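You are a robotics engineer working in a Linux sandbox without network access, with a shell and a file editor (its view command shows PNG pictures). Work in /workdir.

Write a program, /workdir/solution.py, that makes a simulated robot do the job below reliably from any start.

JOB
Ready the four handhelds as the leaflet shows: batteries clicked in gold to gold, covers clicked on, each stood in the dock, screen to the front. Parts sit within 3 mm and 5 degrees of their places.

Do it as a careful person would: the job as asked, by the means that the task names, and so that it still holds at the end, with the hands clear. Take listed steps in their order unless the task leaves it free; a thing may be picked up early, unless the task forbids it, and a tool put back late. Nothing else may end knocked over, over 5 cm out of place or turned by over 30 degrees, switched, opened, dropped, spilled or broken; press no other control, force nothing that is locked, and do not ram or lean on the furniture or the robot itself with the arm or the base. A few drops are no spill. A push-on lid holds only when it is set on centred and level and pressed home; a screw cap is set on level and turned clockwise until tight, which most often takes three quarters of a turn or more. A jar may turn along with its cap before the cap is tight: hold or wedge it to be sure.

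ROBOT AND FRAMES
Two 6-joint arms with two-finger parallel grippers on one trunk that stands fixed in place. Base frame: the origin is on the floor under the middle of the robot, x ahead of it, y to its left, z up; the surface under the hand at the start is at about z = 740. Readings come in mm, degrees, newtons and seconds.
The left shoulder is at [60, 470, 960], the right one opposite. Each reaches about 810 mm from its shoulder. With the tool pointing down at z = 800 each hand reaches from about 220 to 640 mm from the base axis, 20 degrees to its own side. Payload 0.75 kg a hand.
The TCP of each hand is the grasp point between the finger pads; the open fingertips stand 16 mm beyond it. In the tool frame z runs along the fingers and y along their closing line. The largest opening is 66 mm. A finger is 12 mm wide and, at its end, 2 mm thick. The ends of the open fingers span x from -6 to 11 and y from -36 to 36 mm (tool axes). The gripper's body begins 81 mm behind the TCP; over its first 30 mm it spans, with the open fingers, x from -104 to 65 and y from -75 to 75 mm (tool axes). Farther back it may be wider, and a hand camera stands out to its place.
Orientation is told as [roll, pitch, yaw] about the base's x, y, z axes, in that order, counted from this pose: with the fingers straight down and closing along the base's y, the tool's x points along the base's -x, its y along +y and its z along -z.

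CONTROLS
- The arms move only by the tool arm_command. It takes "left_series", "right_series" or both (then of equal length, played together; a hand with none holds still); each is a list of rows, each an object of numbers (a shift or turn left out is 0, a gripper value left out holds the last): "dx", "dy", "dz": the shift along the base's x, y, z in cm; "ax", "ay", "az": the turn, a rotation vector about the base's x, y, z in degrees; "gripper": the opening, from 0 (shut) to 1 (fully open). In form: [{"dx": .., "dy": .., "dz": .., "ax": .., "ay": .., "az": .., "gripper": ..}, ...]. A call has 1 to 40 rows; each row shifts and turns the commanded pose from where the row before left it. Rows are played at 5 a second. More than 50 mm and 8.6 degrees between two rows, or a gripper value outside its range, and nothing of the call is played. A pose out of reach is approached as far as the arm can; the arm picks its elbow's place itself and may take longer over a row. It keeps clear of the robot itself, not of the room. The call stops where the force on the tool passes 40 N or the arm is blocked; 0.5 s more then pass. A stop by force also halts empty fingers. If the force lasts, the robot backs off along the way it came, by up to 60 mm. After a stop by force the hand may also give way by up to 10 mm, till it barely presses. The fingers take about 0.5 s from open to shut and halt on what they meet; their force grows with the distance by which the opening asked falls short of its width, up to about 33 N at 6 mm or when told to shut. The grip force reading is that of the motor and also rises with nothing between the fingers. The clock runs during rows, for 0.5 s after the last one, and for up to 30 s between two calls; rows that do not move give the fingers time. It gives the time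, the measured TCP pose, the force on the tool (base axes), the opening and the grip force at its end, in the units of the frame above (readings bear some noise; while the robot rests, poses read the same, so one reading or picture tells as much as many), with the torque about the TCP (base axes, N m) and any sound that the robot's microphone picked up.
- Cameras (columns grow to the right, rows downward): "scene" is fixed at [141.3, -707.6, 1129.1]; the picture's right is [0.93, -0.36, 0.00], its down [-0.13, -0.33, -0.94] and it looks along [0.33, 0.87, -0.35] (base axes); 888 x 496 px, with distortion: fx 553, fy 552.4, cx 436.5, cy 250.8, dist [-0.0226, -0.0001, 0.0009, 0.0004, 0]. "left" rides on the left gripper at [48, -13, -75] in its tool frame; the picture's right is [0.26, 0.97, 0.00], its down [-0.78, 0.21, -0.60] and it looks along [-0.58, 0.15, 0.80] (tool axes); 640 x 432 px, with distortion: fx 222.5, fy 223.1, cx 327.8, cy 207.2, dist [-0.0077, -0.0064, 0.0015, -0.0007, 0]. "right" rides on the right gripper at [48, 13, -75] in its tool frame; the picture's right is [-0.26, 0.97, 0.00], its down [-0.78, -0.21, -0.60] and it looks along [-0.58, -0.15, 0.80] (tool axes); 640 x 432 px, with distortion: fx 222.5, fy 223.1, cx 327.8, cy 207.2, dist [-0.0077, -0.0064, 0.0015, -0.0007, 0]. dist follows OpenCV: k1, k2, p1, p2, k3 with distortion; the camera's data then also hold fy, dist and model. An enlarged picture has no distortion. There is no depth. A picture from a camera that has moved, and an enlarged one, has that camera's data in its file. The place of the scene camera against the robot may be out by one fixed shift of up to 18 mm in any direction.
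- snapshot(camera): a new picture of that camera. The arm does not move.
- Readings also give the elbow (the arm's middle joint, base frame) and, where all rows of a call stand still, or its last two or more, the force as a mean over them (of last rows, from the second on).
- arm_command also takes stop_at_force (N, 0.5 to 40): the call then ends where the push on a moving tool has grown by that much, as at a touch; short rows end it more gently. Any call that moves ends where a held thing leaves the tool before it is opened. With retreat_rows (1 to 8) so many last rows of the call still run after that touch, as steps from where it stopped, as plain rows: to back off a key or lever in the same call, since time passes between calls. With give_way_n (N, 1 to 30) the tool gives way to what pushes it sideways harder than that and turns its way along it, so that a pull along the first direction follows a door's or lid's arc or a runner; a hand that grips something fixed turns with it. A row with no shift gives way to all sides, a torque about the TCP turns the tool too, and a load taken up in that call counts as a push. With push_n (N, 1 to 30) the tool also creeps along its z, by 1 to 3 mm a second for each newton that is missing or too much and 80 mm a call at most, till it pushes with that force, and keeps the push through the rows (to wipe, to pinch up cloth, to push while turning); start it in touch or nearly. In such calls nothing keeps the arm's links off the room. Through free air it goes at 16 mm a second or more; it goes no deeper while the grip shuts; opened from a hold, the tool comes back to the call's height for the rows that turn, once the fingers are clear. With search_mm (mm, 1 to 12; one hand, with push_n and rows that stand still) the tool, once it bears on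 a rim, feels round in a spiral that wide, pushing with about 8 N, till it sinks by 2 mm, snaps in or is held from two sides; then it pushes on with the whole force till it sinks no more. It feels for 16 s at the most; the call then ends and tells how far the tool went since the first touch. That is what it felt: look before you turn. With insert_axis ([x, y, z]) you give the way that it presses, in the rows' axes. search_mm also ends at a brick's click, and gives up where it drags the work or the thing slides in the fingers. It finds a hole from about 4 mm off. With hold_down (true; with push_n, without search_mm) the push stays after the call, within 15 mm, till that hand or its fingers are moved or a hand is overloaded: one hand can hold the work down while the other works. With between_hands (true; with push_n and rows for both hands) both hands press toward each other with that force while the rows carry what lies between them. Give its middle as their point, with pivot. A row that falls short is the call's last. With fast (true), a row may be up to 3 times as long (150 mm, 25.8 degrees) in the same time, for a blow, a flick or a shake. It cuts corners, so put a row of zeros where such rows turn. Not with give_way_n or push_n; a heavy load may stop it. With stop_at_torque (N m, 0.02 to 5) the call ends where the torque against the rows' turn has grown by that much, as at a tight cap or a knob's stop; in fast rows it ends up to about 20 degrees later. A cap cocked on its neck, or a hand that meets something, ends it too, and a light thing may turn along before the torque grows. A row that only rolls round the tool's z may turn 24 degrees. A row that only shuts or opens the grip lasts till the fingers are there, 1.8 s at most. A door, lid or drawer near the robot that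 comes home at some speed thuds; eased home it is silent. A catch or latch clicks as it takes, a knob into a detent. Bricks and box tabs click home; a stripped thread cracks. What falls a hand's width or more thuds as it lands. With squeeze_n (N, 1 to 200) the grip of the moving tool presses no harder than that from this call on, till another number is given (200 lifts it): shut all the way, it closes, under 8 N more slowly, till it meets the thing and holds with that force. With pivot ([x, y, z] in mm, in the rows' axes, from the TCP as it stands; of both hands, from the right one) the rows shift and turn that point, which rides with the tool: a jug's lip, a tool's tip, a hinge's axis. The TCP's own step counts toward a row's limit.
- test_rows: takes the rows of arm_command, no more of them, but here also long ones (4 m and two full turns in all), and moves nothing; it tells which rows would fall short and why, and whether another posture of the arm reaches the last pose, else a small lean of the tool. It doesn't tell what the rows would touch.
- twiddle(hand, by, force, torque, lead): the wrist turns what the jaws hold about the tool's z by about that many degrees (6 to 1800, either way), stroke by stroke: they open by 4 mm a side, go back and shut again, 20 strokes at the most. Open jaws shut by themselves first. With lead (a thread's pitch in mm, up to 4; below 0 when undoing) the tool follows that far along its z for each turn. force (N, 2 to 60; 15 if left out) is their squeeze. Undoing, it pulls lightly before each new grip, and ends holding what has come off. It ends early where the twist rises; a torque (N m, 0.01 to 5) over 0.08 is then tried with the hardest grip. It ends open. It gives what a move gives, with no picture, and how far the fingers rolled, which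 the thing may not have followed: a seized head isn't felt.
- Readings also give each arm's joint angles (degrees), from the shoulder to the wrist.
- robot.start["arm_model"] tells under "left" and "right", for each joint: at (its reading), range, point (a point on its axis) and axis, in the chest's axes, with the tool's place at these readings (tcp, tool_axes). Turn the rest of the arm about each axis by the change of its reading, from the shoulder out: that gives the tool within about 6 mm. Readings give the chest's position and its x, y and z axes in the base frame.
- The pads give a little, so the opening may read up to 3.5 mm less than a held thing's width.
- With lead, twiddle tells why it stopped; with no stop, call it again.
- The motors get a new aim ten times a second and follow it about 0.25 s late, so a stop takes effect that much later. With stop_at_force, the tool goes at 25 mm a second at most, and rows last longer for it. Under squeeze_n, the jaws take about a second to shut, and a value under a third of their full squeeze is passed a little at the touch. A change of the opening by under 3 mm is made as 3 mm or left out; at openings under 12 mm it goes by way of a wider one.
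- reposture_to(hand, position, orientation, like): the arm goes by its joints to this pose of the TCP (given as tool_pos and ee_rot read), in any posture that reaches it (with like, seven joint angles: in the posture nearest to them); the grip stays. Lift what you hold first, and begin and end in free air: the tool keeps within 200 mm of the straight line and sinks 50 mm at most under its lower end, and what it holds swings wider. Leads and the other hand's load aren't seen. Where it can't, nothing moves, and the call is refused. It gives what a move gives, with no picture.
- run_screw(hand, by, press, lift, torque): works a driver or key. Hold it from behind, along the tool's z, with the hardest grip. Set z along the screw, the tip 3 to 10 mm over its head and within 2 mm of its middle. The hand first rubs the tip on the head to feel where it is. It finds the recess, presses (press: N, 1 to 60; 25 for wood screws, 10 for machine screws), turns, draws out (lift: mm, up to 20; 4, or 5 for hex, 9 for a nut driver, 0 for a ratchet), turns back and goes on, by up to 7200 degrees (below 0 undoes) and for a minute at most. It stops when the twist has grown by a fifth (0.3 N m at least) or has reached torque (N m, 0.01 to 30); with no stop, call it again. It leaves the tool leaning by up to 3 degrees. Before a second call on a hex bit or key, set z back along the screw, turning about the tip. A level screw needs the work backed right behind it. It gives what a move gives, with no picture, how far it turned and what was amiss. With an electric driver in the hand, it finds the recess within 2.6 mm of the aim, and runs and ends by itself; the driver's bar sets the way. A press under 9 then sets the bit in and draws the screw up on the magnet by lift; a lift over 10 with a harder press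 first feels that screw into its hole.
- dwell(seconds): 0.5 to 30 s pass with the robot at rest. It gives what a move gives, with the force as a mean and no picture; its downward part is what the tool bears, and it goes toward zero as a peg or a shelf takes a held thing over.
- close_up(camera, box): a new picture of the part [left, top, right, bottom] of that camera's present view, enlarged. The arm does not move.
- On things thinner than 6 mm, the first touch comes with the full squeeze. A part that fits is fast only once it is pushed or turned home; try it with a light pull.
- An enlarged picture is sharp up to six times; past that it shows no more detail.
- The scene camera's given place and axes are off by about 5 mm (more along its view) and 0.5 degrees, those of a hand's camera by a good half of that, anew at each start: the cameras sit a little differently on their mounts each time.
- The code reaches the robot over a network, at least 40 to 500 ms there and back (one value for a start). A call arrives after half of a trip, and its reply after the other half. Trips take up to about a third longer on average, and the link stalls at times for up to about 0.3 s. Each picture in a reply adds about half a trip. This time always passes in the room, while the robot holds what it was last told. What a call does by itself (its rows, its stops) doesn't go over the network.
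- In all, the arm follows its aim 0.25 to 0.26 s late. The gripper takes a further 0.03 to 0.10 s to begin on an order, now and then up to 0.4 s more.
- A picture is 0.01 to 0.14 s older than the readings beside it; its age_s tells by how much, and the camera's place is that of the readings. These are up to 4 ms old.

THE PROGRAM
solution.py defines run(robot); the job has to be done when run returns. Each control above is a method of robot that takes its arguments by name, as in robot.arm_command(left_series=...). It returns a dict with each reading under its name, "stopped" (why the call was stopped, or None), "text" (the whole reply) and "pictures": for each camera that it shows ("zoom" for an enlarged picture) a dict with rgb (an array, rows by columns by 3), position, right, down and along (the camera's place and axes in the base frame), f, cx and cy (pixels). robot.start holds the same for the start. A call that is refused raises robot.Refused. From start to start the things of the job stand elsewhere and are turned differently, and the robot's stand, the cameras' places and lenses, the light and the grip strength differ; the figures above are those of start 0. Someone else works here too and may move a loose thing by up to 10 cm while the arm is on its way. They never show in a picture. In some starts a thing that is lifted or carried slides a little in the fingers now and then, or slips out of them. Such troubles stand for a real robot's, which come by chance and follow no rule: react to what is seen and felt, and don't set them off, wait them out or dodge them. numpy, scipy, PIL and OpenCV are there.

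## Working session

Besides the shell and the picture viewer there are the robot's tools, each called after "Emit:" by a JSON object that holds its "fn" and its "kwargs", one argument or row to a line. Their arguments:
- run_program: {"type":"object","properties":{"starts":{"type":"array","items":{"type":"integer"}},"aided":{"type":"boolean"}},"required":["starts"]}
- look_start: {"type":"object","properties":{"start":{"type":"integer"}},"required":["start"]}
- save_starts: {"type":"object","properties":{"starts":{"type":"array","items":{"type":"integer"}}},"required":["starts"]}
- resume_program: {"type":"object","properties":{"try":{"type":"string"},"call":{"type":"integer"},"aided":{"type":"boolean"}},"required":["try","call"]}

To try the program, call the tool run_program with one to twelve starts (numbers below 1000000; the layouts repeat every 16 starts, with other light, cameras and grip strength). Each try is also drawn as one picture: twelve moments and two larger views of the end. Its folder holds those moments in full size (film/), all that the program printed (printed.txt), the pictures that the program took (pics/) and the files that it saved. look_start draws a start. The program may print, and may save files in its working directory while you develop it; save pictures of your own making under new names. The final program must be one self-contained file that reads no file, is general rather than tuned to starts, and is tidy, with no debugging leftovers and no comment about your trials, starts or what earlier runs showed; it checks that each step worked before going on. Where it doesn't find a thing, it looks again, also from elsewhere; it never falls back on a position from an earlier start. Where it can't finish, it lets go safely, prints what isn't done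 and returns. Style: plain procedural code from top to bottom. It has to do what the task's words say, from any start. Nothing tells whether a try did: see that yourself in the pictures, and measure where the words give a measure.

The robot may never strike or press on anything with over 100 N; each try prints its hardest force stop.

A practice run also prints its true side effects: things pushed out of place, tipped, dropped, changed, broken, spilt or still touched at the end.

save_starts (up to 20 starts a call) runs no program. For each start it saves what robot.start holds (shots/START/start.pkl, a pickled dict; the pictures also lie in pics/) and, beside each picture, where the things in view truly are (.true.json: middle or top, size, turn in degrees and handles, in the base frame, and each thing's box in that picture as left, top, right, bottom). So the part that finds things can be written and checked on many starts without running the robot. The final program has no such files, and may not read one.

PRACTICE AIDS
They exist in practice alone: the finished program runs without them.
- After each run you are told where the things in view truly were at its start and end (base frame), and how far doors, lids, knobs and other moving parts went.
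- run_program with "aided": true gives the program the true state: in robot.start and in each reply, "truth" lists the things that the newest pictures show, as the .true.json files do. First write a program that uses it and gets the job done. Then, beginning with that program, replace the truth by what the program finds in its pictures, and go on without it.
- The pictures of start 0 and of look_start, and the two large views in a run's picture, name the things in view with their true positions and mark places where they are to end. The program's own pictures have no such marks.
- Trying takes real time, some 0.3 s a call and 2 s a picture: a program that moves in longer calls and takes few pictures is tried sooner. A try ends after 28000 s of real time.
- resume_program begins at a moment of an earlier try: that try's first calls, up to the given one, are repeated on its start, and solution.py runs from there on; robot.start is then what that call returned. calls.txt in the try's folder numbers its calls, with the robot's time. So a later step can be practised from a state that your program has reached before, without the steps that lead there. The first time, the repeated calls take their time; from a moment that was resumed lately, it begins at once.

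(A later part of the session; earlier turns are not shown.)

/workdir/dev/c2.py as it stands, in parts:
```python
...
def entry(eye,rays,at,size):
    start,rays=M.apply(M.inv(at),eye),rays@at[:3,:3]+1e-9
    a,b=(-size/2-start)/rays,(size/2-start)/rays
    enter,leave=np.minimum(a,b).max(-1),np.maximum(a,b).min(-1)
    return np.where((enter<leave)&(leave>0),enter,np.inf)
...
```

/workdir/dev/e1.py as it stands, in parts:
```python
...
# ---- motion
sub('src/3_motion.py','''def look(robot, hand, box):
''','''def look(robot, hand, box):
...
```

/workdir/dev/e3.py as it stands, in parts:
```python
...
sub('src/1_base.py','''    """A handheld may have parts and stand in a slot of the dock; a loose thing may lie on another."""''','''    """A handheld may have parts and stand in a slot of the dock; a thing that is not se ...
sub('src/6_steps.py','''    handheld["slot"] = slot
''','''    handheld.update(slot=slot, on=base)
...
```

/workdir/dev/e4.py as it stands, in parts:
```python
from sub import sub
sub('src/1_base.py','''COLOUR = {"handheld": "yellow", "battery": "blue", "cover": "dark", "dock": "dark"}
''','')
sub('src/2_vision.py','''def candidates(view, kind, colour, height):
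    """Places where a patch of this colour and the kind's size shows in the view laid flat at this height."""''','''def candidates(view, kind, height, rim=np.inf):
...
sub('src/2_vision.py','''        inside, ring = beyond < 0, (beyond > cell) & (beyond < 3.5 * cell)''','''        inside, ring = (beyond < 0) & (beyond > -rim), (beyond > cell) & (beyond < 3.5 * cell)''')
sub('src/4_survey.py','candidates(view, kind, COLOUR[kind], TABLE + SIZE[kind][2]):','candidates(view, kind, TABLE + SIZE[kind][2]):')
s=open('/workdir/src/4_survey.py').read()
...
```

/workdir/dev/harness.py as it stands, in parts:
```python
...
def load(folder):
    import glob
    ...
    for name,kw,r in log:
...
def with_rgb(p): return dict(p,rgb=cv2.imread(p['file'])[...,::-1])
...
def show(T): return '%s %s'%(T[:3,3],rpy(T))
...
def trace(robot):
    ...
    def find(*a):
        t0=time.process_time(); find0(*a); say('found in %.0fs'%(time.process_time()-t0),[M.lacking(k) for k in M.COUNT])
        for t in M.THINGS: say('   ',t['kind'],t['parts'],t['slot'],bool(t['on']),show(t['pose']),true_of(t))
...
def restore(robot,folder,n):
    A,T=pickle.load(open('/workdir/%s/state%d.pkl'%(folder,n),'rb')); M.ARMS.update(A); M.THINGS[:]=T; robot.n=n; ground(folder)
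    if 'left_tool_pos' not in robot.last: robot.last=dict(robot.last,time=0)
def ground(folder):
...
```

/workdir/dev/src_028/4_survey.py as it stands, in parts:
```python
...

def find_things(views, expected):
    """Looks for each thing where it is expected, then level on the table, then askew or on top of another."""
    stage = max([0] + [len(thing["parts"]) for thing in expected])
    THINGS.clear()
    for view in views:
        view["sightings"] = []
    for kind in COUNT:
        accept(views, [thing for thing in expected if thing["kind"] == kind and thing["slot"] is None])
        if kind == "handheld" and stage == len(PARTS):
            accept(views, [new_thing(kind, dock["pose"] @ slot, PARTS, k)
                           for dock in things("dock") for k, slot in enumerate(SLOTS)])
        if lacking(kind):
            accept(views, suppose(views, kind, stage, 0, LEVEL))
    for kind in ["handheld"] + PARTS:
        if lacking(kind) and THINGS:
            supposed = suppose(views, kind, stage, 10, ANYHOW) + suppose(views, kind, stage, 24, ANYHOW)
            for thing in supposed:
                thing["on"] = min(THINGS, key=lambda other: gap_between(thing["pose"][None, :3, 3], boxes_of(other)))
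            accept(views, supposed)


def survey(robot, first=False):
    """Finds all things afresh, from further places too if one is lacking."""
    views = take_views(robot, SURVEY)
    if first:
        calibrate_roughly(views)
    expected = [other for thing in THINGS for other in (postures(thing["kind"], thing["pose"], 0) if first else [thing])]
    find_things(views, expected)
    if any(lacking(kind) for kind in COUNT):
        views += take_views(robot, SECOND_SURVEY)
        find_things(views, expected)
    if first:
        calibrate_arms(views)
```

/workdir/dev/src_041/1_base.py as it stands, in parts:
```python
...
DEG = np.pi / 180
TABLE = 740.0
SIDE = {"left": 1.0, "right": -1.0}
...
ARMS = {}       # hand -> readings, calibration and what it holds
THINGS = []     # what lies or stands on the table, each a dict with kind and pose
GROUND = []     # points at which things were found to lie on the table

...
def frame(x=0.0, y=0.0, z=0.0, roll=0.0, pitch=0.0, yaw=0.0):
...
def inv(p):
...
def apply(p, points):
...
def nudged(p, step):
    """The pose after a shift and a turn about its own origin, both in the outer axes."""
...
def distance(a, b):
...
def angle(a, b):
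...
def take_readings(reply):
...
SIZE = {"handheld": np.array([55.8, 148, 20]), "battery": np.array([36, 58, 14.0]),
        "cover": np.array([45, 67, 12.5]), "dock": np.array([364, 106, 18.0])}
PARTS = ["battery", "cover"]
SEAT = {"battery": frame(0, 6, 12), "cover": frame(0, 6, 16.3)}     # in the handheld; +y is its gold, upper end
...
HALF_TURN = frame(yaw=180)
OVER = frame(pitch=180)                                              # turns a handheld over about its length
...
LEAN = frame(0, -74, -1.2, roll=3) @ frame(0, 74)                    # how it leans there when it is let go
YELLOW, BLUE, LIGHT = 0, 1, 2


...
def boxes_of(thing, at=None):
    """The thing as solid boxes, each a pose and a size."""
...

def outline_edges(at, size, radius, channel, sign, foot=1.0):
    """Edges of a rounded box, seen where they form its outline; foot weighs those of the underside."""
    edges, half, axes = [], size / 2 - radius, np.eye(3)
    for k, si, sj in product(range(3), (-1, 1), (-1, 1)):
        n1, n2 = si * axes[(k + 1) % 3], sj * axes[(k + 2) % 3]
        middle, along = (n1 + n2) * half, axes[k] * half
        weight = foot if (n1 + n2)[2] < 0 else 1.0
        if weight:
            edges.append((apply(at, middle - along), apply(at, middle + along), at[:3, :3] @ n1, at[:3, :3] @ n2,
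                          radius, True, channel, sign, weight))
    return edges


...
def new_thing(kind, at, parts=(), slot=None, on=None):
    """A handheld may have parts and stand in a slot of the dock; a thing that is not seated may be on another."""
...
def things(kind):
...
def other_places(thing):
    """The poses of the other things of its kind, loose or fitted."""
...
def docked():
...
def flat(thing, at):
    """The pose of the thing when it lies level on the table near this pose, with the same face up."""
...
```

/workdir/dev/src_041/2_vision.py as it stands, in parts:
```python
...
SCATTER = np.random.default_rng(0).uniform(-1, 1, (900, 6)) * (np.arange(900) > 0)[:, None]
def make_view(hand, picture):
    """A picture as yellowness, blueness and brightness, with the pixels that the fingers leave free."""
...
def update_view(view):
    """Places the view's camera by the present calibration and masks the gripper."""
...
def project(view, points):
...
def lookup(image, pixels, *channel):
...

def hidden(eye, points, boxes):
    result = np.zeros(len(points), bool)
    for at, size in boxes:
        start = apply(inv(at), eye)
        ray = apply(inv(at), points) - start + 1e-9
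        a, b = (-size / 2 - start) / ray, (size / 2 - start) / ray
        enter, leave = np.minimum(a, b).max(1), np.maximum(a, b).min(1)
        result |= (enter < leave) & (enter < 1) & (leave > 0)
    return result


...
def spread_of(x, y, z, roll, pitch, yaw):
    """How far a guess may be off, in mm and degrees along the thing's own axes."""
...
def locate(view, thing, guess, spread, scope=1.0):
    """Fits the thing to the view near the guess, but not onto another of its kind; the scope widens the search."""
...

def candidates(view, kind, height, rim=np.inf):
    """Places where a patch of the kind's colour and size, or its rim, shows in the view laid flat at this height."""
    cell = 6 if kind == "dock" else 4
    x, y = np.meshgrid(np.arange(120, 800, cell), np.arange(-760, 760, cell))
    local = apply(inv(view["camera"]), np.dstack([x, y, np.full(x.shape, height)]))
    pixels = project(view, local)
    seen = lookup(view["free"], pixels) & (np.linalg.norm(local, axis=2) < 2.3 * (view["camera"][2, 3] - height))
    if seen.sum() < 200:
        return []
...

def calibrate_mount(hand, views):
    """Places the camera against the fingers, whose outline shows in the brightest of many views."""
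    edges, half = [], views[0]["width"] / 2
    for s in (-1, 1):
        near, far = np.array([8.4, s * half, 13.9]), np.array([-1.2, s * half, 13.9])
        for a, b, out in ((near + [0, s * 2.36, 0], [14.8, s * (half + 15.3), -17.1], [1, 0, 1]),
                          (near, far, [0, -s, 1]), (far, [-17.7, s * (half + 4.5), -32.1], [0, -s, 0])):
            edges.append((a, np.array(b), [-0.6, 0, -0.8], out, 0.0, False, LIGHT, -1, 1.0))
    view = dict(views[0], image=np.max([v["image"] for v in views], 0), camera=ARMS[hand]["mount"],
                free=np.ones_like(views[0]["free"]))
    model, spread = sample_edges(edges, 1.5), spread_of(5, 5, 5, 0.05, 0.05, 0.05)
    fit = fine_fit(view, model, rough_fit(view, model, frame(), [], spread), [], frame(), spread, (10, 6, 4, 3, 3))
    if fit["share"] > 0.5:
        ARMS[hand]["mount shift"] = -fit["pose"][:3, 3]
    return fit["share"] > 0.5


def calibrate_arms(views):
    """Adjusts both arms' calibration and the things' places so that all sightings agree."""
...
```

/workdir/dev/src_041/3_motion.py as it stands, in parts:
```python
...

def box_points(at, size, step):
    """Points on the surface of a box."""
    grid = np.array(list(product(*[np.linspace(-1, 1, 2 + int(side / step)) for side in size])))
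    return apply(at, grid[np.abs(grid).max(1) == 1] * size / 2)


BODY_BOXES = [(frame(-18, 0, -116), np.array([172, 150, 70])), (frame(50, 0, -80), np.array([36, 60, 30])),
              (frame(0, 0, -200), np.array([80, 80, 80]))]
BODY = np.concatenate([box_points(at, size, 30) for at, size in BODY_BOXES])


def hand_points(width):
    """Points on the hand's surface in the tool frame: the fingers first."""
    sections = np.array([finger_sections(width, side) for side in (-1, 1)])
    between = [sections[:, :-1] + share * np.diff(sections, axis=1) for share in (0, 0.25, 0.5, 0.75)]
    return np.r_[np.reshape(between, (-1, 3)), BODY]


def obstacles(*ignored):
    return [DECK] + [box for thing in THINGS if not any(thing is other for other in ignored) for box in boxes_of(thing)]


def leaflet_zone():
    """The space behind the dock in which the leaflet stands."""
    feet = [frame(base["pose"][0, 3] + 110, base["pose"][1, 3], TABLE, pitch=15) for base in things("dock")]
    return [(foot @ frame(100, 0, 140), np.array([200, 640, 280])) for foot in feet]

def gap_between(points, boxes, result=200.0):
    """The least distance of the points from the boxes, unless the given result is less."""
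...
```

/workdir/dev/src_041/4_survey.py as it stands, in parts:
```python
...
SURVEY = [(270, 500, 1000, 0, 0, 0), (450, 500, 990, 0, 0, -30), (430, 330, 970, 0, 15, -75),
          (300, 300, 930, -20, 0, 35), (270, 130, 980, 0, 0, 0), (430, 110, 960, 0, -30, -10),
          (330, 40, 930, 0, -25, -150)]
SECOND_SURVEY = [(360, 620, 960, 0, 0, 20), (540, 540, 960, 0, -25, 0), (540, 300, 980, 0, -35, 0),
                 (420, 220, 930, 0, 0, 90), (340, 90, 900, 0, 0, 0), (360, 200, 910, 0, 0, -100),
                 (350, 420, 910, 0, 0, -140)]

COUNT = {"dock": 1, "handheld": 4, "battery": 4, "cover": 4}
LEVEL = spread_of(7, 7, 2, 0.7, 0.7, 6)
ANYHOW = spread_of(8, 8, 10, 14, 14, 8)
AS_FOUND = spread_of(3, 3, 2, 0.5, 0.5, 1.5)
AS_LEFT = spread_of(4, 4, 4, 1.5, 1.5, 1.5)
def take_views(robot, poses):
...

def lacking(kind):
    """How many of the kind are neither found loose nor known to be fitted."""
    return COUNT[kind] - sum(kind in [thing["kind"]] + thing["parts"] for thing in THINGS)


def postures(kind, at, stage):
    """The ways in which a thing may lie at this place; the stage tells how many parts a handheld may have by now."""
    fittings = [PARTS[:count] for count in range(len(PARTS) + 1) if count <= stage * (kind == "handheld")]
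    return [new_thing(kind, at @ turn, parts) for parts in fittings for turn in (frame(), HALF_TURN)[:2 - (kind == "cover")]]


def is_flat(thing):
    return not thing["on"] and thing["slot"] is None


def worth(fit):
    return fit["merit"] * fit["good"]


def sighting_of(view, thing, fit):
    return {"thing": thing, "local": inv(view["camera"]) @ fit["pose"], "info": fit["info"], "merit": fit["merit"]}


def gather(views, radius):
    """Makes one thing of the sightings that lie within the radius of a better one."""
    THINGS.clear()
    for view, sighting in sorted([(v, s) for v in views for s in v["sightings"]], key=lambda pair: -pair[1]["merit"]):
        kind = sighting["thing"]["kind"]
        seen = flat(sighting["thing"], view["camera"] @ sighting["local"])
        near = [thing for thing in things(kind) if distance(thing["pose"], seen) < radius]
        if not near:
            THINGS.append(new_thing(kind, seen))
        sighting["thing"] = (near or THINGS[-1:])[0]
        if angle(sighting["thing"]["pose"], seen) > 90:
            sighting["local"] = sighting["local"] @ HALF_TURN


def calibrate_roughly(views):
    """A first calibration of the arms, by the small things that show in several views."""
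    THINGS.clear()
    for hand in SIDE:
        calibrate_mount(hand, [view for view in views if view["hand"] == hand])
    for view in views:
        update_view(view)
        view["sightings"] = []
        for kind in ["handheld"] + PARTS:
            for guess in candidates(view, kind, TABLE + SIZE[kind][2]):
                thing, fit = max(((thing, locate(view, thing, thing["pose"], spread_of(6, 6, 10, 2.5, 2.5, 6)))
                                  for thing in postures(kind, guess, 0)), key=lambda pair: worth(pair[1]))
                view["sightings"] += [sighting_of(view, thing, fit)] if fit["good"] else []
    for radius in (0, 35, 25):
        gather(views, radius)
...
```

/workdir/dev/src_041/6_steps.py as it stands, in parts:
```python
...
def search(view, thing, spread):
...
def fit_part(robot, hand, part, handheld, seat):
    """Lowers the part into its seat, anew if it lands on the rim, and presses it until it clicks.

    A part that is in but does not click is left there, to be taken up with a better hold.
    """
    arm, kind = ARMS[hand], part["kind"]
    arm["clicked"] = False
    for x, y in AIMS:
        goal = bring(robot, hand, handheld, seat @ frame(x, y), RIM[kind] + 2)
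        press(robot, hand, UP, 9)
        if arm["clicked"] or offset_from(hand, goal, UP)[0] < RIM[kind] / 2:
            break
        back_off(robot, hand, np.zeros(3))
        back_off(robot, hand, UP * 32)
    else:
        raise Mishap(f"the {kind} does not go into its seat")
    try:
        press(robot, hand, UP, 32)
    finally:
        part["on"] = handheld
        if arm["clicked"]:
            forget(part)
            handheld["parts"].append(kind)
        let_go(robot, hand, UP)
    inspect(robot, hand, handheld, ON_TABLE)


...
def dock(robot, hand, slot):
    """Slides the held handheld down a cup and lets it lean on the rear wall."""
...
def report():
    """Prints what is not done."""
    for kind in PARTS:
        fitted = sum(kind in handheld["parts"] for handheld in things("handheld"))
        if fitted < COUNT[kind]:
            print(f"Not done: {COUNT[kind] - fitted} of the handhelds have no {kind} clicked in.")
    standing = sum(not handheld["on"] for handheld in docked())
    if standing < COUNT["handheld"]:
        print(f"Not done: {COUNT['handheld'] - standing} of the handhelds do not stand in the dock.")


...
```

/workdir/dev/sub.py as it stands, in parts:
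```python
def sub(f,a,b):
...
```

```bash
cd /workdir && cat dev/sub.py dev/build.py && python3 - <<'P'
import sys; sys.path.insert(0,'dev')
from sub import sub
# --- shapes
sub('src/1_base.py','YELLOW, BLUE, LIGHT = 0, 1, 2\n','''YELLOW, BLUE, LIGHT, DARK = range(4)                                 # colours; the first three are also picture channels
COLOUR = {"handheld": YELLOW, "battery": BLUE, "cover": DARK, "dock": DARK}
PATCHES = {"handheld": [(0, -52, 10, 34, 12, LIGHT), (0, 6, 10, 36, 58, DARK), (0, 0, -10, 47, 137, DARK)],
           "battery": [(0, -8, 7, 22, 30, LIGHT)]}                   # middle, width, length and colour
''')
sub('src/1_base.py','''def outline_edges(''','''def box_points(at, size, step):
    """Points on the surface of a box."""
    grid = np.array(list(product(*[np.linspace(-1, 1, 2 + int(side / step)) for side in size])))
    return apply(at, grid[np.abs(grid).max(1) == 1] * size / 2)


def coloured_boxes(kind, parts, at):
    """A thing as boxes, each a pose, a size and a colour; the patches on its faces are thin ones."""
    boxes = [(*box, COLOUR[kind]) for box in boxes_of(new_thing(kind, at))]
    boxes += [(at @ frame(x, y, z), np.array([width, length, 0.4]), colour)
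              for x, y, z, width, length, colour in PATCHES.get(kind, [])]
    return boxes + [box for part in parts for box in coloured_boxes(part, [], at @ SEAT[part])]


def skin_of(thing):
    """Points strewn evenly over the thing's surface, with their outward directions and colours."""
    boxes, rng, skin = coloured_boxes(thing["kind"], thing["parts"], frame()), np.random.default_rng(0), []
    for (at, size, colour), out in product(boxes, np.r_[np.eye(3), -np.eye(3)]):
        count = 130 * size[out == 0].prod() / SIZE[thing["kind"]][:2].prod()
        for point in apply(at, np.where(out, out, rng.uniform(-1, 1, (round(count), 3))) * size / 2):
            if all((np.abs(apply(inv(other), point)) > extent / 2 - 0.01).any() for other, extent, _ in boxes):
                skin.append((point, at[:3, :3] @ out, colour))
    return [np.array(column) for column in zip(*skin)]


def outline_edges(''')
sub('src/3_motion.py','''def box_points(at, size, step):
    """Points on the surface of a box."""
    grid = np.array(list(product(*[np.linspace(-1, 1, 2 + int(side / step)) for side in size])))
    return apply(at, grid[np.abs(grid).max(1) == 1] * size / 2)


''','')
sub('src/2_vision.py','''def hidden(eye, points, boxes):
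    result = np.zeros(len(points), bool)
    for at, size in boxes:
        start = apply(inv(at), eye)
        ray = apply(inv(at), points) - start + 1e-9
        a, b = (-size / 2 - start) / ray, (size / 2 - start) / ray
        enter, leave = np.minimum(a, b).max(1), np.maximum(a, b).min(1)
        result |= (enter < leave) & (enter < 1) & (leave > 0)
    return result
''','''def entry(eye, rays, at, size):
    """At what multiple of its length each ray from the eye enters the box; infinite if it passes by."""
    start, rays = apply(inv(at), eye), rays @ at[:3, :3] + 1e-9
    a, b = (-size / 2 - start) / rays, (size / 2 - start) / rays
    enter, leave = np.minimum(a, b).max(-1), np.maximum(a, b).min(-1)
    return np.where((enter < leave) & (leave > 0), enter, np.inf)


def hidden(eye, points, boxes):
    result = np.zeros(len(points), bool)
    for at, size in boxes:
        result |= entry(eye, points - eye, at, size) < 1
    return result
''')
s=open('src/2_vision.py').read()
a=s.index('def candidates('); b=s.index('def calibrate_mount')
s=s[:a]+'''def start_sketch(view):
    """Sorts the view's pixels by colour, and starts a sketch of what is known with the bare table."""
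    yellow, _, light = np.moveaxis(view["image"], 2, 0)
    table = view["free"] & (light >= np.percentile(light[view["free"]], 70))
    yellow, light = yellow - np.median(yellow[table]), light - np.median(light[table])
    view["colours"] = np.select([yellow > 0.27, yellow < -0.3, light < -0.45], [YELLOW, BLUE, DARK], LIGHT)
    pixels = np.dstack(np.indices(light.shape)[::-1])
    view["rays"] = np.dstack([(pixels - view["centre"]) / view["f"], np.ones(light.shape)]) @ view["camera"][:3, :3].T
    view["depth"] = view["free"] * (view["camera"][2, 3] - TABLE) / np.maximum(-view["rays"][..., 2], 0.01)
    view["sketch"] = np.full(light.shape, LIGHT)


def sketch(view, thing):
    """Adds the thing's colours and depth to the view's sketch."""
    for at, size, colour in coloured_boxes(thing["kind"], thing["parts"], thing["pose"]):
        corners = project(view, apply(inv(view["camera"]), box_points(at, size, 1000)))
        (left, top), (right, bottom) = np.maximum([corners.min(0), corners.max(0) + 2], 0).astype(int)
        area = np.s_[top:bottom, left:right]
        depth = entry(view["camera"][:3, 3], view["rays"][area], at, size)
        view["sketch"][area][depth < view["depth"][area]] = colour
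        view["depth"][area] = np.minimum(depth, view["depth"][area])


def sketch_floor(view):
    """Adds the dark areas that are too large for a part."""
    dark = np.uint8((view["colours"] == DARK) | ~view["free"])
    view["sketch"][cv2.morphologyEx(dark, cv2.MORPH_OPEN, np.ones((75, 75), np.uint8)) > 0] = DARK


def gains(views, skin, poses):
    """For a thing at each of the poses: how much more of the views the sketches would get right, and how much they would change."""
    points, outs, colours = skin
    gain, change = np.zeros((2, len(poses)))
    for view in views:
        local = inv(view["camera"]) @ poses
        seen = points @ local[:, :3, :3].swapaxes(1, 2) + local[:, None, :3, 3]
        facing = np.linalg.inv(local)[:, :3, 3] @ outs.T - (points * outs).sum(1)
        pixels, depth = project(view, seen), np.maximum(seen[..., 2], 5)
        shown, known = lookup(view["colours"], pixels), lookup(view["sketch"], pixels)
        area = np.maximum(facing, 0) / depth ** 3 * (depth < lookup(view["depth"], pixels)) * (known != colours)
        gain += (area * (shown == colours) - area * (shown == known)).sum(1)
        change += area.sum(1)
    return gain, change


def candidates(view, kind, height, colours):
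    """Places where a patch of these colours and the kind's size shows in the view, laid flat at this height, but not in its sketch."""
    cell = 6 if kind == "dock" else 4
    x, y = np.meshgrid(np.arange(120, 800, cell), np.arange(-760, 760, cell))
    local = apply(inv(view["camera"]), np.dstack([x, y, np.full(x.shape, height)]))
    near = np.linalg.norm(local, axis=2) < 2.3 * (view["camera"][2, 3] - height)
    fresh = view["free"] & np.isin(view["colours"], colours) & (view["colours"] != view["sketch"])
    value = np.float32(lookup(fresh, project(view, local)) & near)
    half = SIZE[kind][:2] / 2
    radius = int(np.hypot(*half) / cell) + 4
    u, v = np.mgrid[-radius:radius + 1, -radius:radius + 1][::-1] * cell
    yaws, scores = np.arange(0, 180, 5 if kind == "dock" else 10), []
    for cos, sin in zip(np.cos(yaws * DEG), np.sin(yaws * DEG)):
        beyond = np.maximum(np.abs(u * cos + v * sin) - half[0], np.abs(v * cos - u * sin) - half[1])
        inside, ring = beyond < 0, (beyond > cell) & (beyond < 3.5 * cell)
        kernel = (inside / inside.sum() - ring / ring.sum()).astype(np.float32)
        scores.append(cv2.filter2D(value, -1, kernel, borderType=cv2.BORDER_CONSTANT))
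    score, best, result = np.max(scores, 0), np.argmax(scores, 0), []
    while score.max() > 0.25 and len(result) < (1 if kind == "dock" else 8):
        k = np.unravel_index(score.argmax(), score.shape)
        result.append(frame(x[k], y[k], height - SIZE[kind][2] / 3, yaw=yaws[best[k]]))
        score[np.hypot(x - x[k], y - y[k]) < 40] = 0
    return result


'''+s[b:]
open('src/2_vision.py','w').write(s)
s=open('src/4_survey.py').read()
a=s.index('def postures(')
s=s[:a]+'''def is_flat(thing):
    level = flat(thing, thing["pose"])
    return distance(thing["pose"], level) < 5 and angle(thing["pose"], level) < 8


def worth(fit):
    return fit["merit"] * fit["good"]


def sighting_of(view, thing, fit):
    return {"thing": thing, "local": inv(view["camera"]) @ fit["pose"], "info": fit["info"], "merit": fit["merit"]}


def sightings_in(view, kind, spread):
    """The things of the kind that this view alone shows lying on the table."""
    for guess in candidates(view, kind, TABLE + SIZE[kind][2], [COLOUR[kind]]):
        thing = new_thing(kind, guess)
        fit = max((locate(view, thing, guess @ turn, spread) for turn in ENDS[:2 - (kind == "cover")]), key=worth)
        if fit["good"]:
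            yield sighting_of(view, dict(thing, pose=flat(thing, fit["pose"])), fit)


def gather(views, radius):
    """Makes one thing of the sightings that lie within the radius of a better one."""
    THINGS.clear()
    for view, sighting in sorted([(v, s) for v in views for s in v["sightings"]], key=lambda pair: -pair[1]["merit"]):
        kind = sighting["thing"]["kind"]
        seen = flat(sighting["thing"], view["camera"] @ sighting["local"])
        near = [thing for thing in things(kind) if distance(thing["pose"], seen) < radius]
        if not near:
            THINGS.append(new_thing(kind, seen))
        sighting["thing"] = (near or THINGS[-1:])[0]
        if angle(sighting["thing"]["pose"], seen) > 90:
            sighting["local"] = sighting["local"] @ HALF_TURN


def calibrate_roughly(views):
    """A first calibration of the arms, by the small things that show in several views."""
    THINGS.clear()
    for hand in SIDE:
        calibrate_mount(hand, [view for view in views if view["hand"] == hand])
    for view in views:
        update_view(view)
        start_sketch(view)
        view["sightings"] = [sighting for kind in ["handheld"] + PARTS for sighting in sightings_in(view, kind, UNTRIED)]
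    for radius in (0, 35, 25):
        gather(views, radius)
        calibrate_arms(views)


def try_out(views, thing):
    """Fits the thing's edges in all views; one that lies flat is placed by the best of them."""
    fits = [locate(view, thing, thing["pose"], AS_FOUND if is_flat(thing) else AS_LEFT) for view in views]
    best = max(fits, key=worth)
    return dict(thing, pose=flat(thing, best["pose"])) if is_flat(thing) and best["good"] else thing, fits


def evidence(trial):
    return sum(map(worth, trial[1]))


def agreement(views, thing):
    """To what share the views bear out the colours that the thing would add to their sketches."""
    gain, change = gains(views, skin_of(thing), thing["pose"][None])
    return gain[0] / (change[0] + 1e-9)


def accept(views, supposed):
    """Keeps the supposed things whose edges and colours show best, as far as they are lacking; tells whether any was kept."""
    count = len(THINGS)
    for thing, fits in sorted([try_out(views, thing) for thing in supposed], key=evidence, reverse=True):
        stood = thing["slot"] is not None and not thing["on"]
        if (lacking(thing["kind"]) > 0 and (stood or max(map(worth, fits)) > 20)
                and all(distance(thing["pose"], place) > 10 for place in other_places(thing))
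                and agreement(views, thing) > 0.45):
            THINGS.append(thing)
            for view, fit in zip(views, fits):
                sketch(view, thing)
                view["sightings"] += [sighting_of(view, thing, fit)] if fit["good"] else []
    return len(THINGS) > count


def climb(views, skin, poses):
    """Tries poses around these, in narrowing rounds, for the one that accounts for most of the views."""
    views = [view for view in views if gains([view], skin, poses)[1].any()]
    for scale in (1, 0.7, 0.45, 0.3, 0.15, 0.08):
        for steps in ([nudged(frame(), step * ANYHOW * scale) for step in SCATTER[:70]], TURNS):
            poses = (poses[:, None] @ np.array(steps)).reshape(-1, 4, 4)
            poses = poses[np.argsort(-gains(views, skin, poses)[0])[:10]]
    return poses[0]


def settled(thing):
    """The thing laid level if it is nearly flat on the table, or else with what it rests on."""
    if is_flat(thing):
        return dict(thing, pose=flat(thing, thing["pose"]))
    points = box_points(thing["pose"], SIZE[thing["kind"]], 8)
    gaps = [(6, None)] + [(gap_between(points, boxes_of(other)), other) for other in THINGS]
    return dict(thing, on=min(gaps, key=lambda pair: pair[0])[1])


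def hunt(views, kind, parts):
    """Looks for one more thing of the kind, however it may lie; tells whether it was found."""
    thing = new_thing(kind, frame(), parts)
    skin = skin_of(thing)
    colours = [colour for colour in set(skin[2]) if colour != LIGHT]
    seeds = [np.array([guess @ side @ turn for side in SIDES for turn in TURNS]) for view in views for lift in (0, 25, 70)
             for guess in candidates(view, kind, TABLE + SIZE[kind][2] + lift, colours)]
    seeds.sort(key=lambda poses: -gains(views, skin, poses)[0].max())
    found = []
    for poses in seeds:
        if len(found) < 3 and all(distance(poses[0], place) > 30 for pair in found for place in pair):
            found.append((poses[0], climb(views, skin, poses)))
    for _, at in sorted(found, key=lambda pair: -gains(views, skin, pair[1][None])[0]):
        gain = gains(views, skin, at @ np.array(TURNS))[0]
        if accept(views, [settled(dict(thing, pose=at @ turn)) for turn, own in zip(TURNS, gain) if own > 0.85 * gain.max()]):
            return True
    return False


def find_things(views, expected, fittings):
    """Looks for each thing where it is expected, and then anywhere; the fittings are the parts that each handheld has."""
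    THINGS.clear()
    for view in views:
        start_sketch(view)
        view["sightings"] = []
    for kind in COUNT:
        accept(views, [thing for thing in expected if thing["kind"] == kind])
        if kind == "dock" and lacking(kind):
            accept(views, [sighting["thing"] for view in views for sighting in sightings_in(view, kind, 2 * LEVEL)])
    for view in views:
        sketch_floor(view)
    for count in range(len(PARTS), -1, -1):
        while (sum(len(handheld["parts"]) == count for handheld in things("handheld")) < fittings.count(PARTS[:count])
               and hunt(views, "handheld", PARTS[:count])):
            pass
    for kind in PARTS:
        while lacking(kind) > sum(kind in parts for parts in fittings) - sum(kind in h["parts"] for h in things("handheld")) and hunt(views, kind, []):
            pass


def survey(robot):
    """Finds all things afresh, from further places too if one is lacking."""
    first = not GROUND
    views = take_views(robot, SURVEY)
    if first:
        calibrate_roughly(views)
    expected = [dict(thing, pose=thing["pose"] @ turn) for thing in THINGS for turn in ENDS[:1 + first]
                if is_flat(thing) or thing["slot"] is not None]
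    find_things(views, expected, FITTINGS)
    if any(lacking(kind) for kind in COUNT):
        views += take_views(robot, SECOND_SURVEY)
        find_things(views, expected, FITTINGS)
    if first:
        calibrate_arms(views)
        GROUND.extend(point[:2] for thing in THINGS for point in box_points(*boxes_of(thing)[0], 1000))
'''
s=s.replace('''ANYHOW = spread_of(8, 8, 10, 14, 14, 8)
''','''UNTRIED = spread_of(6, 6, 10, 2.5, 2.5, 6)
ANYHOW = spread_of(14, 14, 14, 25, 30, 25)
ENDS = [frame(), HALF_TURN]
TURNS = ENDS + [OVER @ end for end in ENDS]
SIDES = [frame(), frame(pitch=90), frame(roll=90)]
''')
open('src/4_survey.py','w').write(s)
P
python3 dev/build.py
```

```text
def sub(f,a,b):
    f='/workdir/'+f; s=open(f).read(); assert s.count(a)==1,(f,a,s.count(a)); open(f,'w').write(s.replace(a,b))
import glob
src=''.join(open(f).read() for f in sorted(glob.glob('/workdir/src/[0-9]_*.py'))).rstrip()+'\n'
open('/workdir/dev/main.py','w').write(src); print(len(src.split('\n')),'lines')
1740 lines
```

```bash
cd /workdir && python3 - <<'P'
import sys; sys.path.insert(0,'dev')
from sub import sub
sub('src/1_base.py','GROUND = []     #','CLICKED = []    # the kinds of the parts that were heard to click in\nGROUND = []     #')
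sub('src/4_survey.py','''def lacking(kind):
    """How many of the kind are neither found loose nor known to be fitted."""
    return COUNT[kind] - sum(kind in [thing["kind"]] + thing["parts"] for thing in THINGS)
''','''def lacking():
    """What has to be somewhere but is not found, each as a kind and the parts that it has."""
    wanted = ([("dock", [])] + [("handheld", [part for part in PARTS if k < CLICKED.count(part)]) for k in range(COUNT)]
              + [(part, []) for part in PARTS for _ in range(CLICKED.count(part), COUNT)])
    for thing in THINGS:
        wanted.remove((thing["kind"], thing["parts"]))
    return wanted
''')
sub('src/4_survey.py','COUNT = {"dock": 1, "handheld": 4, "battery": 4, "cover": 4}\n','COUNT = 4\n')
sub('src/4_survey.py','if (lacking(thing["kind"]) > 0 and (stood','if ((thing["kind"], thing["parts"]) in lacking() and (stood')
s=open('src/4_survey.py').read()
a=s.index('def find_things(')
s=s[:a]+'''def find_things(views, expected):
    """Looks for each thing where it is expected, and then anywhere."""
    THINGS.clear()
    for view in views:
        start_sketch(view)
        view["sightings"] = []
    if not accept(views, [thing for thing in expected if thing["kind"] == "dock"]):
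        accept(views, [sighting["thing"] for view in views for sighting in sightings_in(view, "dock", 2 * LEVEL)])
    for kind in ["handheld"] + PARTS:
        accept(views, [thing for thing in expected if thing["kind"] == kind])
    for view in views:
        sketch_floor(view)
    for kind, parts in lacking():
        if kind != "dock":
            hunt(views, kind, parts)


def survey(robot):
    """Finds all things afresh, from further places too if one is lacking."""
    first = not GROUND
    views = take_views(robot, SURVEY)
    if first:
        calibrate_roughly(views)
    expected = [dict(thing, pose=thing["pose"] @ turn) for thing in THINGS for turn in ENDS[:1 + first]
                if is_flat(thing) or thing["slot"] is not None]
    find_things(views, expected)
    if lacking():
        views += take_views(robot, SECOND_SURVEY)
        find_things(views, expected)
    if first:
        calibrate_arms(views)
        GROUND.extend(point[:2] for thing in THINGS for point in box_points(*boxes_of(thing)[0], 1000))
'''
s=s.replace('''however it may lie; tells whether it was found."""''','''however it may lie."""''').replace('''            return True
    return False


def find_things''','''            break


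def find_things''')
open('src/4_survey.py','w').write(s)
sub('src/6_steps.py','''            handheld["parts"].append(kind)
''','''            handheld["parts"].append(kind)
            CLICKED.append(kind)
''')
sub('src/6_steps.py','''        fitted = sum(kind in handheld["parts"] for handheld in things("handheld"))
        if fitted < COUNT[kind]:
            print(f"Not done: {COUNT[kind] - fitted} of the handhelds have no {kind} clicked in.")
    standing = sum(not handheld["on"] for handheld in docked())
    if standing < COUNT["handheld"]:
        print(f"Not done: {COUNT['handheld'] - standing} of the handhelds do not stand in the dock.")''','''        if CLICKED.count(kind) < COUNT:
            print(f"Not done: {COUNT - CLICKED.count(kind)} of the handhelds have no {kind} clicked in.")
    standing = sum(not handheld["on"] for handheld in docked())
    if standing < COUNT:
        print(f"Not done: {COUNT - standing} of the handhelds do not stand in the dock.")''')
sub('dev/harness.py',"[M.lacking(k) for k in M.COUNT])","M.lacking())")
sub('dev/harness.py',"M.ARMS.update(A); M.THINGS[:]=T; robot.n=n; ground(folder)","M.ARMS.update(A); M.THINGS[:]=T; robot.n=n; ground(folder); M.CLICKED[:]=[p for t in T for p in t['parts']]")
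P
python3 dev/build.py
cat > dev/b1.py <<'P'
"""benchmark of later surveys against the truth: b1.py folder[:n,n,...]"""
from harness import *
import glob,re
NAME={'handheld':'handheld','battery':'battery','cover':'battery cover','dock':'charging dock'}
LOGS={}
def views_and_truth(folder,n):
    if folder not in LOGS: LOGS.clear(); LOGS[folder]=load(folder)
    log=LOGS[folder]; A,T=pickle.load(open(folder+'/state%d.pkl'%n,'rb')); M.ARMS.clear(); M.ARMS.update(A); M.THINGS[:]=T
    M.CLICKED[:]=[p for t in T for p in t['parts']]
    ground(folder[len('/workdir/'):]); out=[]; last=None; truth={}
    for i,(name,kw,r) in enumerate(log):
        if 'left_tool_pos' in r: last=r
        if i>n and name=='close_up':
            if kw['box']!=M.SURVEY_BOX or len(out)==28 or out and i-out[-1]['call']>9:
                if out: break
                continue
            M.take_readings(last); p=with_rgb(r['pictures']['zoom']); v=M.make_view(kw['camera'],p); v['rgb']=p['rgb']; v['call']=i; out.append(v)
            for x in r.get('truth') or []: truth[(x['name'],tuple(np.round(np.array(x['centre'])/3)))]=x
    return out,list(truth.values())
def compare(truth,verbose=False):
    bad=[]
    for t in M.THINGS:
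        c=[x for x in truth if x['name']==NAME[t['kind']]]
        if not c: continue
        x=min(c,key=lambda x:np.linalg.norm(np.array(x['centre'])-t['pose'][:3,3])); d=t['pose'][:3,3]-x['centre']
        tilt=np.degrees(np.arccos(np.clip(t['pose'][2,2],-1,1))); yaw=np.degrees(np.arctan2(-t['pose'][0,1],t['pose'][1,1]))
        if t['kind']=='dock': d[2]=0
        wrong=np.linalg.norm(d[:2])>13 or abs(d[2])>4 or abs(tilt-x['tilt'])>8
        if wrong or verbose or not M.is_flat(t) and t['slot'] is None or tilt>150: bad.append('    %s %s%s on=%s %s d%s tilt %.0f/%s true %s yaw %.0f/%s'%('WRONG' if wrong else 'ok',t['kind'],len(t['parts']),t['on'] and t['on']['kind'],show(t['pose']),d,tilt,x['tilt'],x['centre'],yaw,x['yaw']))
    return bad
def expected(): return [t for t in M.THINGS if M.is_flat(t) or t['slot'] is not None]
if __name__=='__main__':
  for a in sys.argv[1:]:
    f,*ns=a.split(':'); folder='/workdir/runs/'+f
    ns=[int(x) for x in ns[0].split(',')] if ns else [int(re.search(r'@(\d+)',l).group(1)) for l in open(folder+'/trace.txt') if l.startswith('survey')][1:14]
    for n in ns:
        V,truth=views_and_truth(folder,n); E=expected()
        if os.environ.get('BLIND'): E=[t for t in E if t['kind']=='dock' or t['slot'] is not None]
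        t0=time.process_time(); M.find_things(V[:14],E); print(f,n,len(V),'%.0fs'%(time.process_time()-t0),M.lacking(),flush=True)
        if M.lacking() and len(V)>14: M.find_things(V,E); print('   second',M.lacking())
        for l in compare(truth): print(l,flush=True)
P
cd dev; (python3 b1.py 041_start208:194 041_start193:1147 041_start198:422,1019 > /tmp/a.txt 2>&1 &  python3 b1.py 041_start200:477,1354 041_start203:1331,1526 > /tmp/b.txt 2>&1; wait); cat /tmp/a.txt /tmp/b.txt | sed 's/  */ /g'
```

```text
1740 lines
041_start208 194 14 26s [('battery', [])]
 ok battery0 on=None [483.5 81.7 756.9] [-100.1 87.2 -80. ] d[ 4.5 -0.3 -1.1] tilt 90/90 true [479.0, 82.0, 758.0] yaw 20/-160.0
041_start193 1147 28 24s []
 ok battery0 on=handheld [284.7 86.6 791.1] [-147.5 89.5 -30.1] d[5.7 0.6 0.1] tilt 90/90 true [279.0, 86.0, 791.0] yaw 117/-107.0
 ok cover0 on=None [ 302.3 -206. 746.2] [-180. 0. -73.8] d[ 5.3 -0. 0.2] tilt 180/180 true [297.0, -206.0, 746.0] yaw 106/106.0
041_start198 422 14 13s [('battery', [])]
041_start198 1019 28 34s [('cover', []), ('cover', [])]
 second [('cover', [])]
 WRONG battery0 on=handheld [327.5 13.2 752.3] [179.4 -14.3 91.4] d[-4.5 0.2 -3.7] tilt 166/143 true [332.0, 13.0, 756.0] yaw -89/-89.0
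 WRONG cover0 on=None [ 367.2 -187.8 753.4] [-2.8 -6.4 42.6] d[-4.8 -2.8 -5.6] tilt 7/0 true [372.0, -185.0, 759.0] yaw 42/-136.0
041_start200 477 14 25s []
 WRONG battery0 on=None [262.8 177.8 747. ] [180. 0. 7.4] d[ 2.8 -1.2 -10. ] tilt 180/159 true [260.0, 179.0, 757.0] yaw -173/7.0
041_start200 1354 14 13s [('battery', [])]
041_start203 1331 14 20s []
 WRONG battery0 on=None [335.8 -27.6 746.6] [ -4.1 10.1 -105.3] d[-1.2 -0.6 -0.4] tilt 11/0 true [337.0, -27.0, 747.0] yaw -105/-99.0
 WRONG cover0 on=handheld [ 323.9 -135.8 757.1] [ 2.1 7.9 155.6] d[-2.1 -7.8 -8.9] tilt 8/0 true [326.0, -128.0, 766.0] yaw 155/-38.0
041_start203 1526 14 35s [('handheld', []), ('cover', [])]
 ok battery0 on=None [ 365.8 -117.2 776.2] [-22.2 0.6 -96.1] d[-1.2 -1.2 -0.8] tilt 22/21 true [367.0, -116.0, 777.0] yaw -96/-95.0
```

```bash
cd /workdir/dev && cat > b2.py <<'P'
from b1 import *
def debug():
    c0=M.climb; a0=M.accept
    def climb(views,skin,poses):
        t0=time.process_time(); r=c0(views,skin,poses); g,c=M.gains(views,skin,r[None]); print('  climb',len(skin[0]),poses[0][:3,3],'->',show(r),'gain %.0f agr %.2f'%(g[0]*1e5,g[0]/(c[0]+1e-9)),'%.1fs'%(time.process_time()-t0)); return r
    def accept(views,sup):
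        if sys._getframe(1).f_code.co_name=='hunt' or os.environ.get('ALL'):
            for t in sup:
                t2,f=M.try_out(views,t); print('     try',t['kind'],show(t2['pose']),'worth %.0f sum %.0f agr %.2f'%(max(map(M.worth,f)),M.evidence((t2,f)),M.agreement(views,t2)))
        return a0(views,sup)
    M.climb=climb; M.accept=accept
def picture(V,ks):
    PAL=np.array([[0,220,255],[255,80,0],[255,255,255],[60,60,60]],np.uint8); ims=[]
    for k in ks:
        v=V[k]; ims.append(np.hstack([v['rgb'][...,::-1],PAL[v['colours']]*v['free'][...,None],PAL[v['sketch']]]))
    cv2.imwrite('/workdir/dev/v.png',np.vstack(ims))
if __name__=='__main__':
    debug(); f,n=sys.argv[1].split(':'); V,truth=views_and_truth('/workdir/runs/'+f,int(n)); E=expected()
    M.find_things(V[:14],E); print(M.lacking()); print('\n'.join(compare(truth)))
    print([(x['name'],x['centre'],x['tilt']) for x in truth if x['name'] in ('battery','battery cover')])
    if sys.argv[2:]: picture(V,map(int,sys.argv[2:]))
P
(python3 b2.py 041_start203:1331 4 11 12 13 > /tmp/a.txt 2>&1 &  python3 b2.py 041_start200:1354 > /tmp/b.txt 2>&1; wait); cat /tmp/a.txt /tmp/b.txt | sed 's/  */ /g'
```

```text
 climb 431 [336. -28. 749.3] -> [335.8 -27.6 746.6] [ -4.1 10.1 -105.3] gain 449 agr 0.47 2.9s
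 climb 431 [ 768. -496. 819.3] -> [ 787.7 -486.7 802.9] [-66.6 53.7 -91.7] gain 174 agr 0.69 2.4s
 climb 431 [ 768. -536. 819.3] -> [ 774.7 -512.3 811.7] [-73.1 52.4 -85.7] gain 134 agr 0.80 1.8s
 try battery [335.8 -27.6 746.6] [ -4.1 10.1 -105.3] worth 36 sum 104 agr 0.47
 climb 380 [ 188. -420. 773.3] -> [ 185.4 -412.7 804.4] [174.3 2. -0.4] gain 570 agr 0.95 1.0s
 climb 380 [ 328. -124. 773.3] -> [ 323.9 -135.8 757.1] [ 2.1 7.9 155.6] gain 471 agr 0.85 1.4s
 climb 380 [ 180. -476. 748.3] -> [ 181. -440.1 761.7] [-27.2 5.6 7.1] gain 437 agr 0.90 1.1s
 try cover [ 185.4 -412.7 804.4] [174.3 2. -0.4] worth 15 sum 15 agr 0.95
 try cover [ 323.9 -135.8 757.1] [ 2.1 7.9 155.6] worth 23 sum 38 agr 0.85
[]
 WRONG battery0 on=None [335.8 -27.6 746.6] [ -4.1 10.1 -105.3] d[-1.2 -0.6 -0.4] tilt 11/0 true [337.0, -27.0, 747.0] yaw -105/-99.0
 WRONG cover0 on=handheld [ 323.9 -135.8 757.1] [ 2.1 7.9 155.6] d[-2.1 -7.8 -8.9] tilt 8/0 true [326.0, -128.0, 766.0] yaw 155/-38.0
[('battery', [337.0, -27.0, 747.0], 0), ('battery cover', [326.0, -128.0, 766.0], 0), ('battery', [538.0, -134.0, 841.0], 105), ('battery cover', [542.0, -135.0, 840.0], 105), ('battery', [332.0, 80.0, 762.0], 0), ('battery cover', [599.0, 124.0, 840.0], 105), ('battery', [595.0, 125.0, 841.0], 105), ('battery cover', [332.0, 80.0, 766.0], 0)]
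 climb 431 [ 776. -488. 774.3] -> [ 797.3 -487.6 772.2] [-132.9 76.3 -161.1] gain 426 agr 0.98 2.9s
 climb 431 [ 756. -484. 819.3] -> [ 778.6 -485.5 787.9] [162.2 77.3 151.7] gain 406 agr 0.88 2.2s
 climb 431 [292. -88. 749.3] -> [290.2 -88.2 747.6] [ 2.9 -1. -84.7] gain 297 agr 0.38 1.8s
 try battery [ 797.3 -487.6 772.2] [-132.9 76.3 -161.1] worth 0 sum 0 agr 0.98
 try battery [ 797.3 -487.6 772.2] [132.9 -76.3 18.9] worth 7 sum 7 agr 0.95
 try battery [ 778.6 -485.5 787.9] [162.2 77.3 151.7] worth 0 sum 0 agr 0.88
 try battery [ 778.6 -485.5 787.9] [-162.2 -77.3 -28.3] worth 8 sum 8 agr 0.86
 try battery [292. -89.4 747. ] [ 0. 0. -86.1] worth 85 sum 134 agr 0.20
[('battery', [])]

[('battery', [317.0, -37.0, 762.0], 0), ('battery cover', [242.0, -241.0, 746.0], 0), ('battery', [289.0, -86.0, 747.0], 0), ('battery cover', [265.0, -356.0, 746.0], 0), ('battery', [278.0, 93.0, 762.0], 0), ('battery cover', [416.0, -252.0, 746.0], 0), ('battery', [306.0, 231.0, 762.0], 0), ('battery cover', [391.0, -364.0, 746.0], 0)]
```

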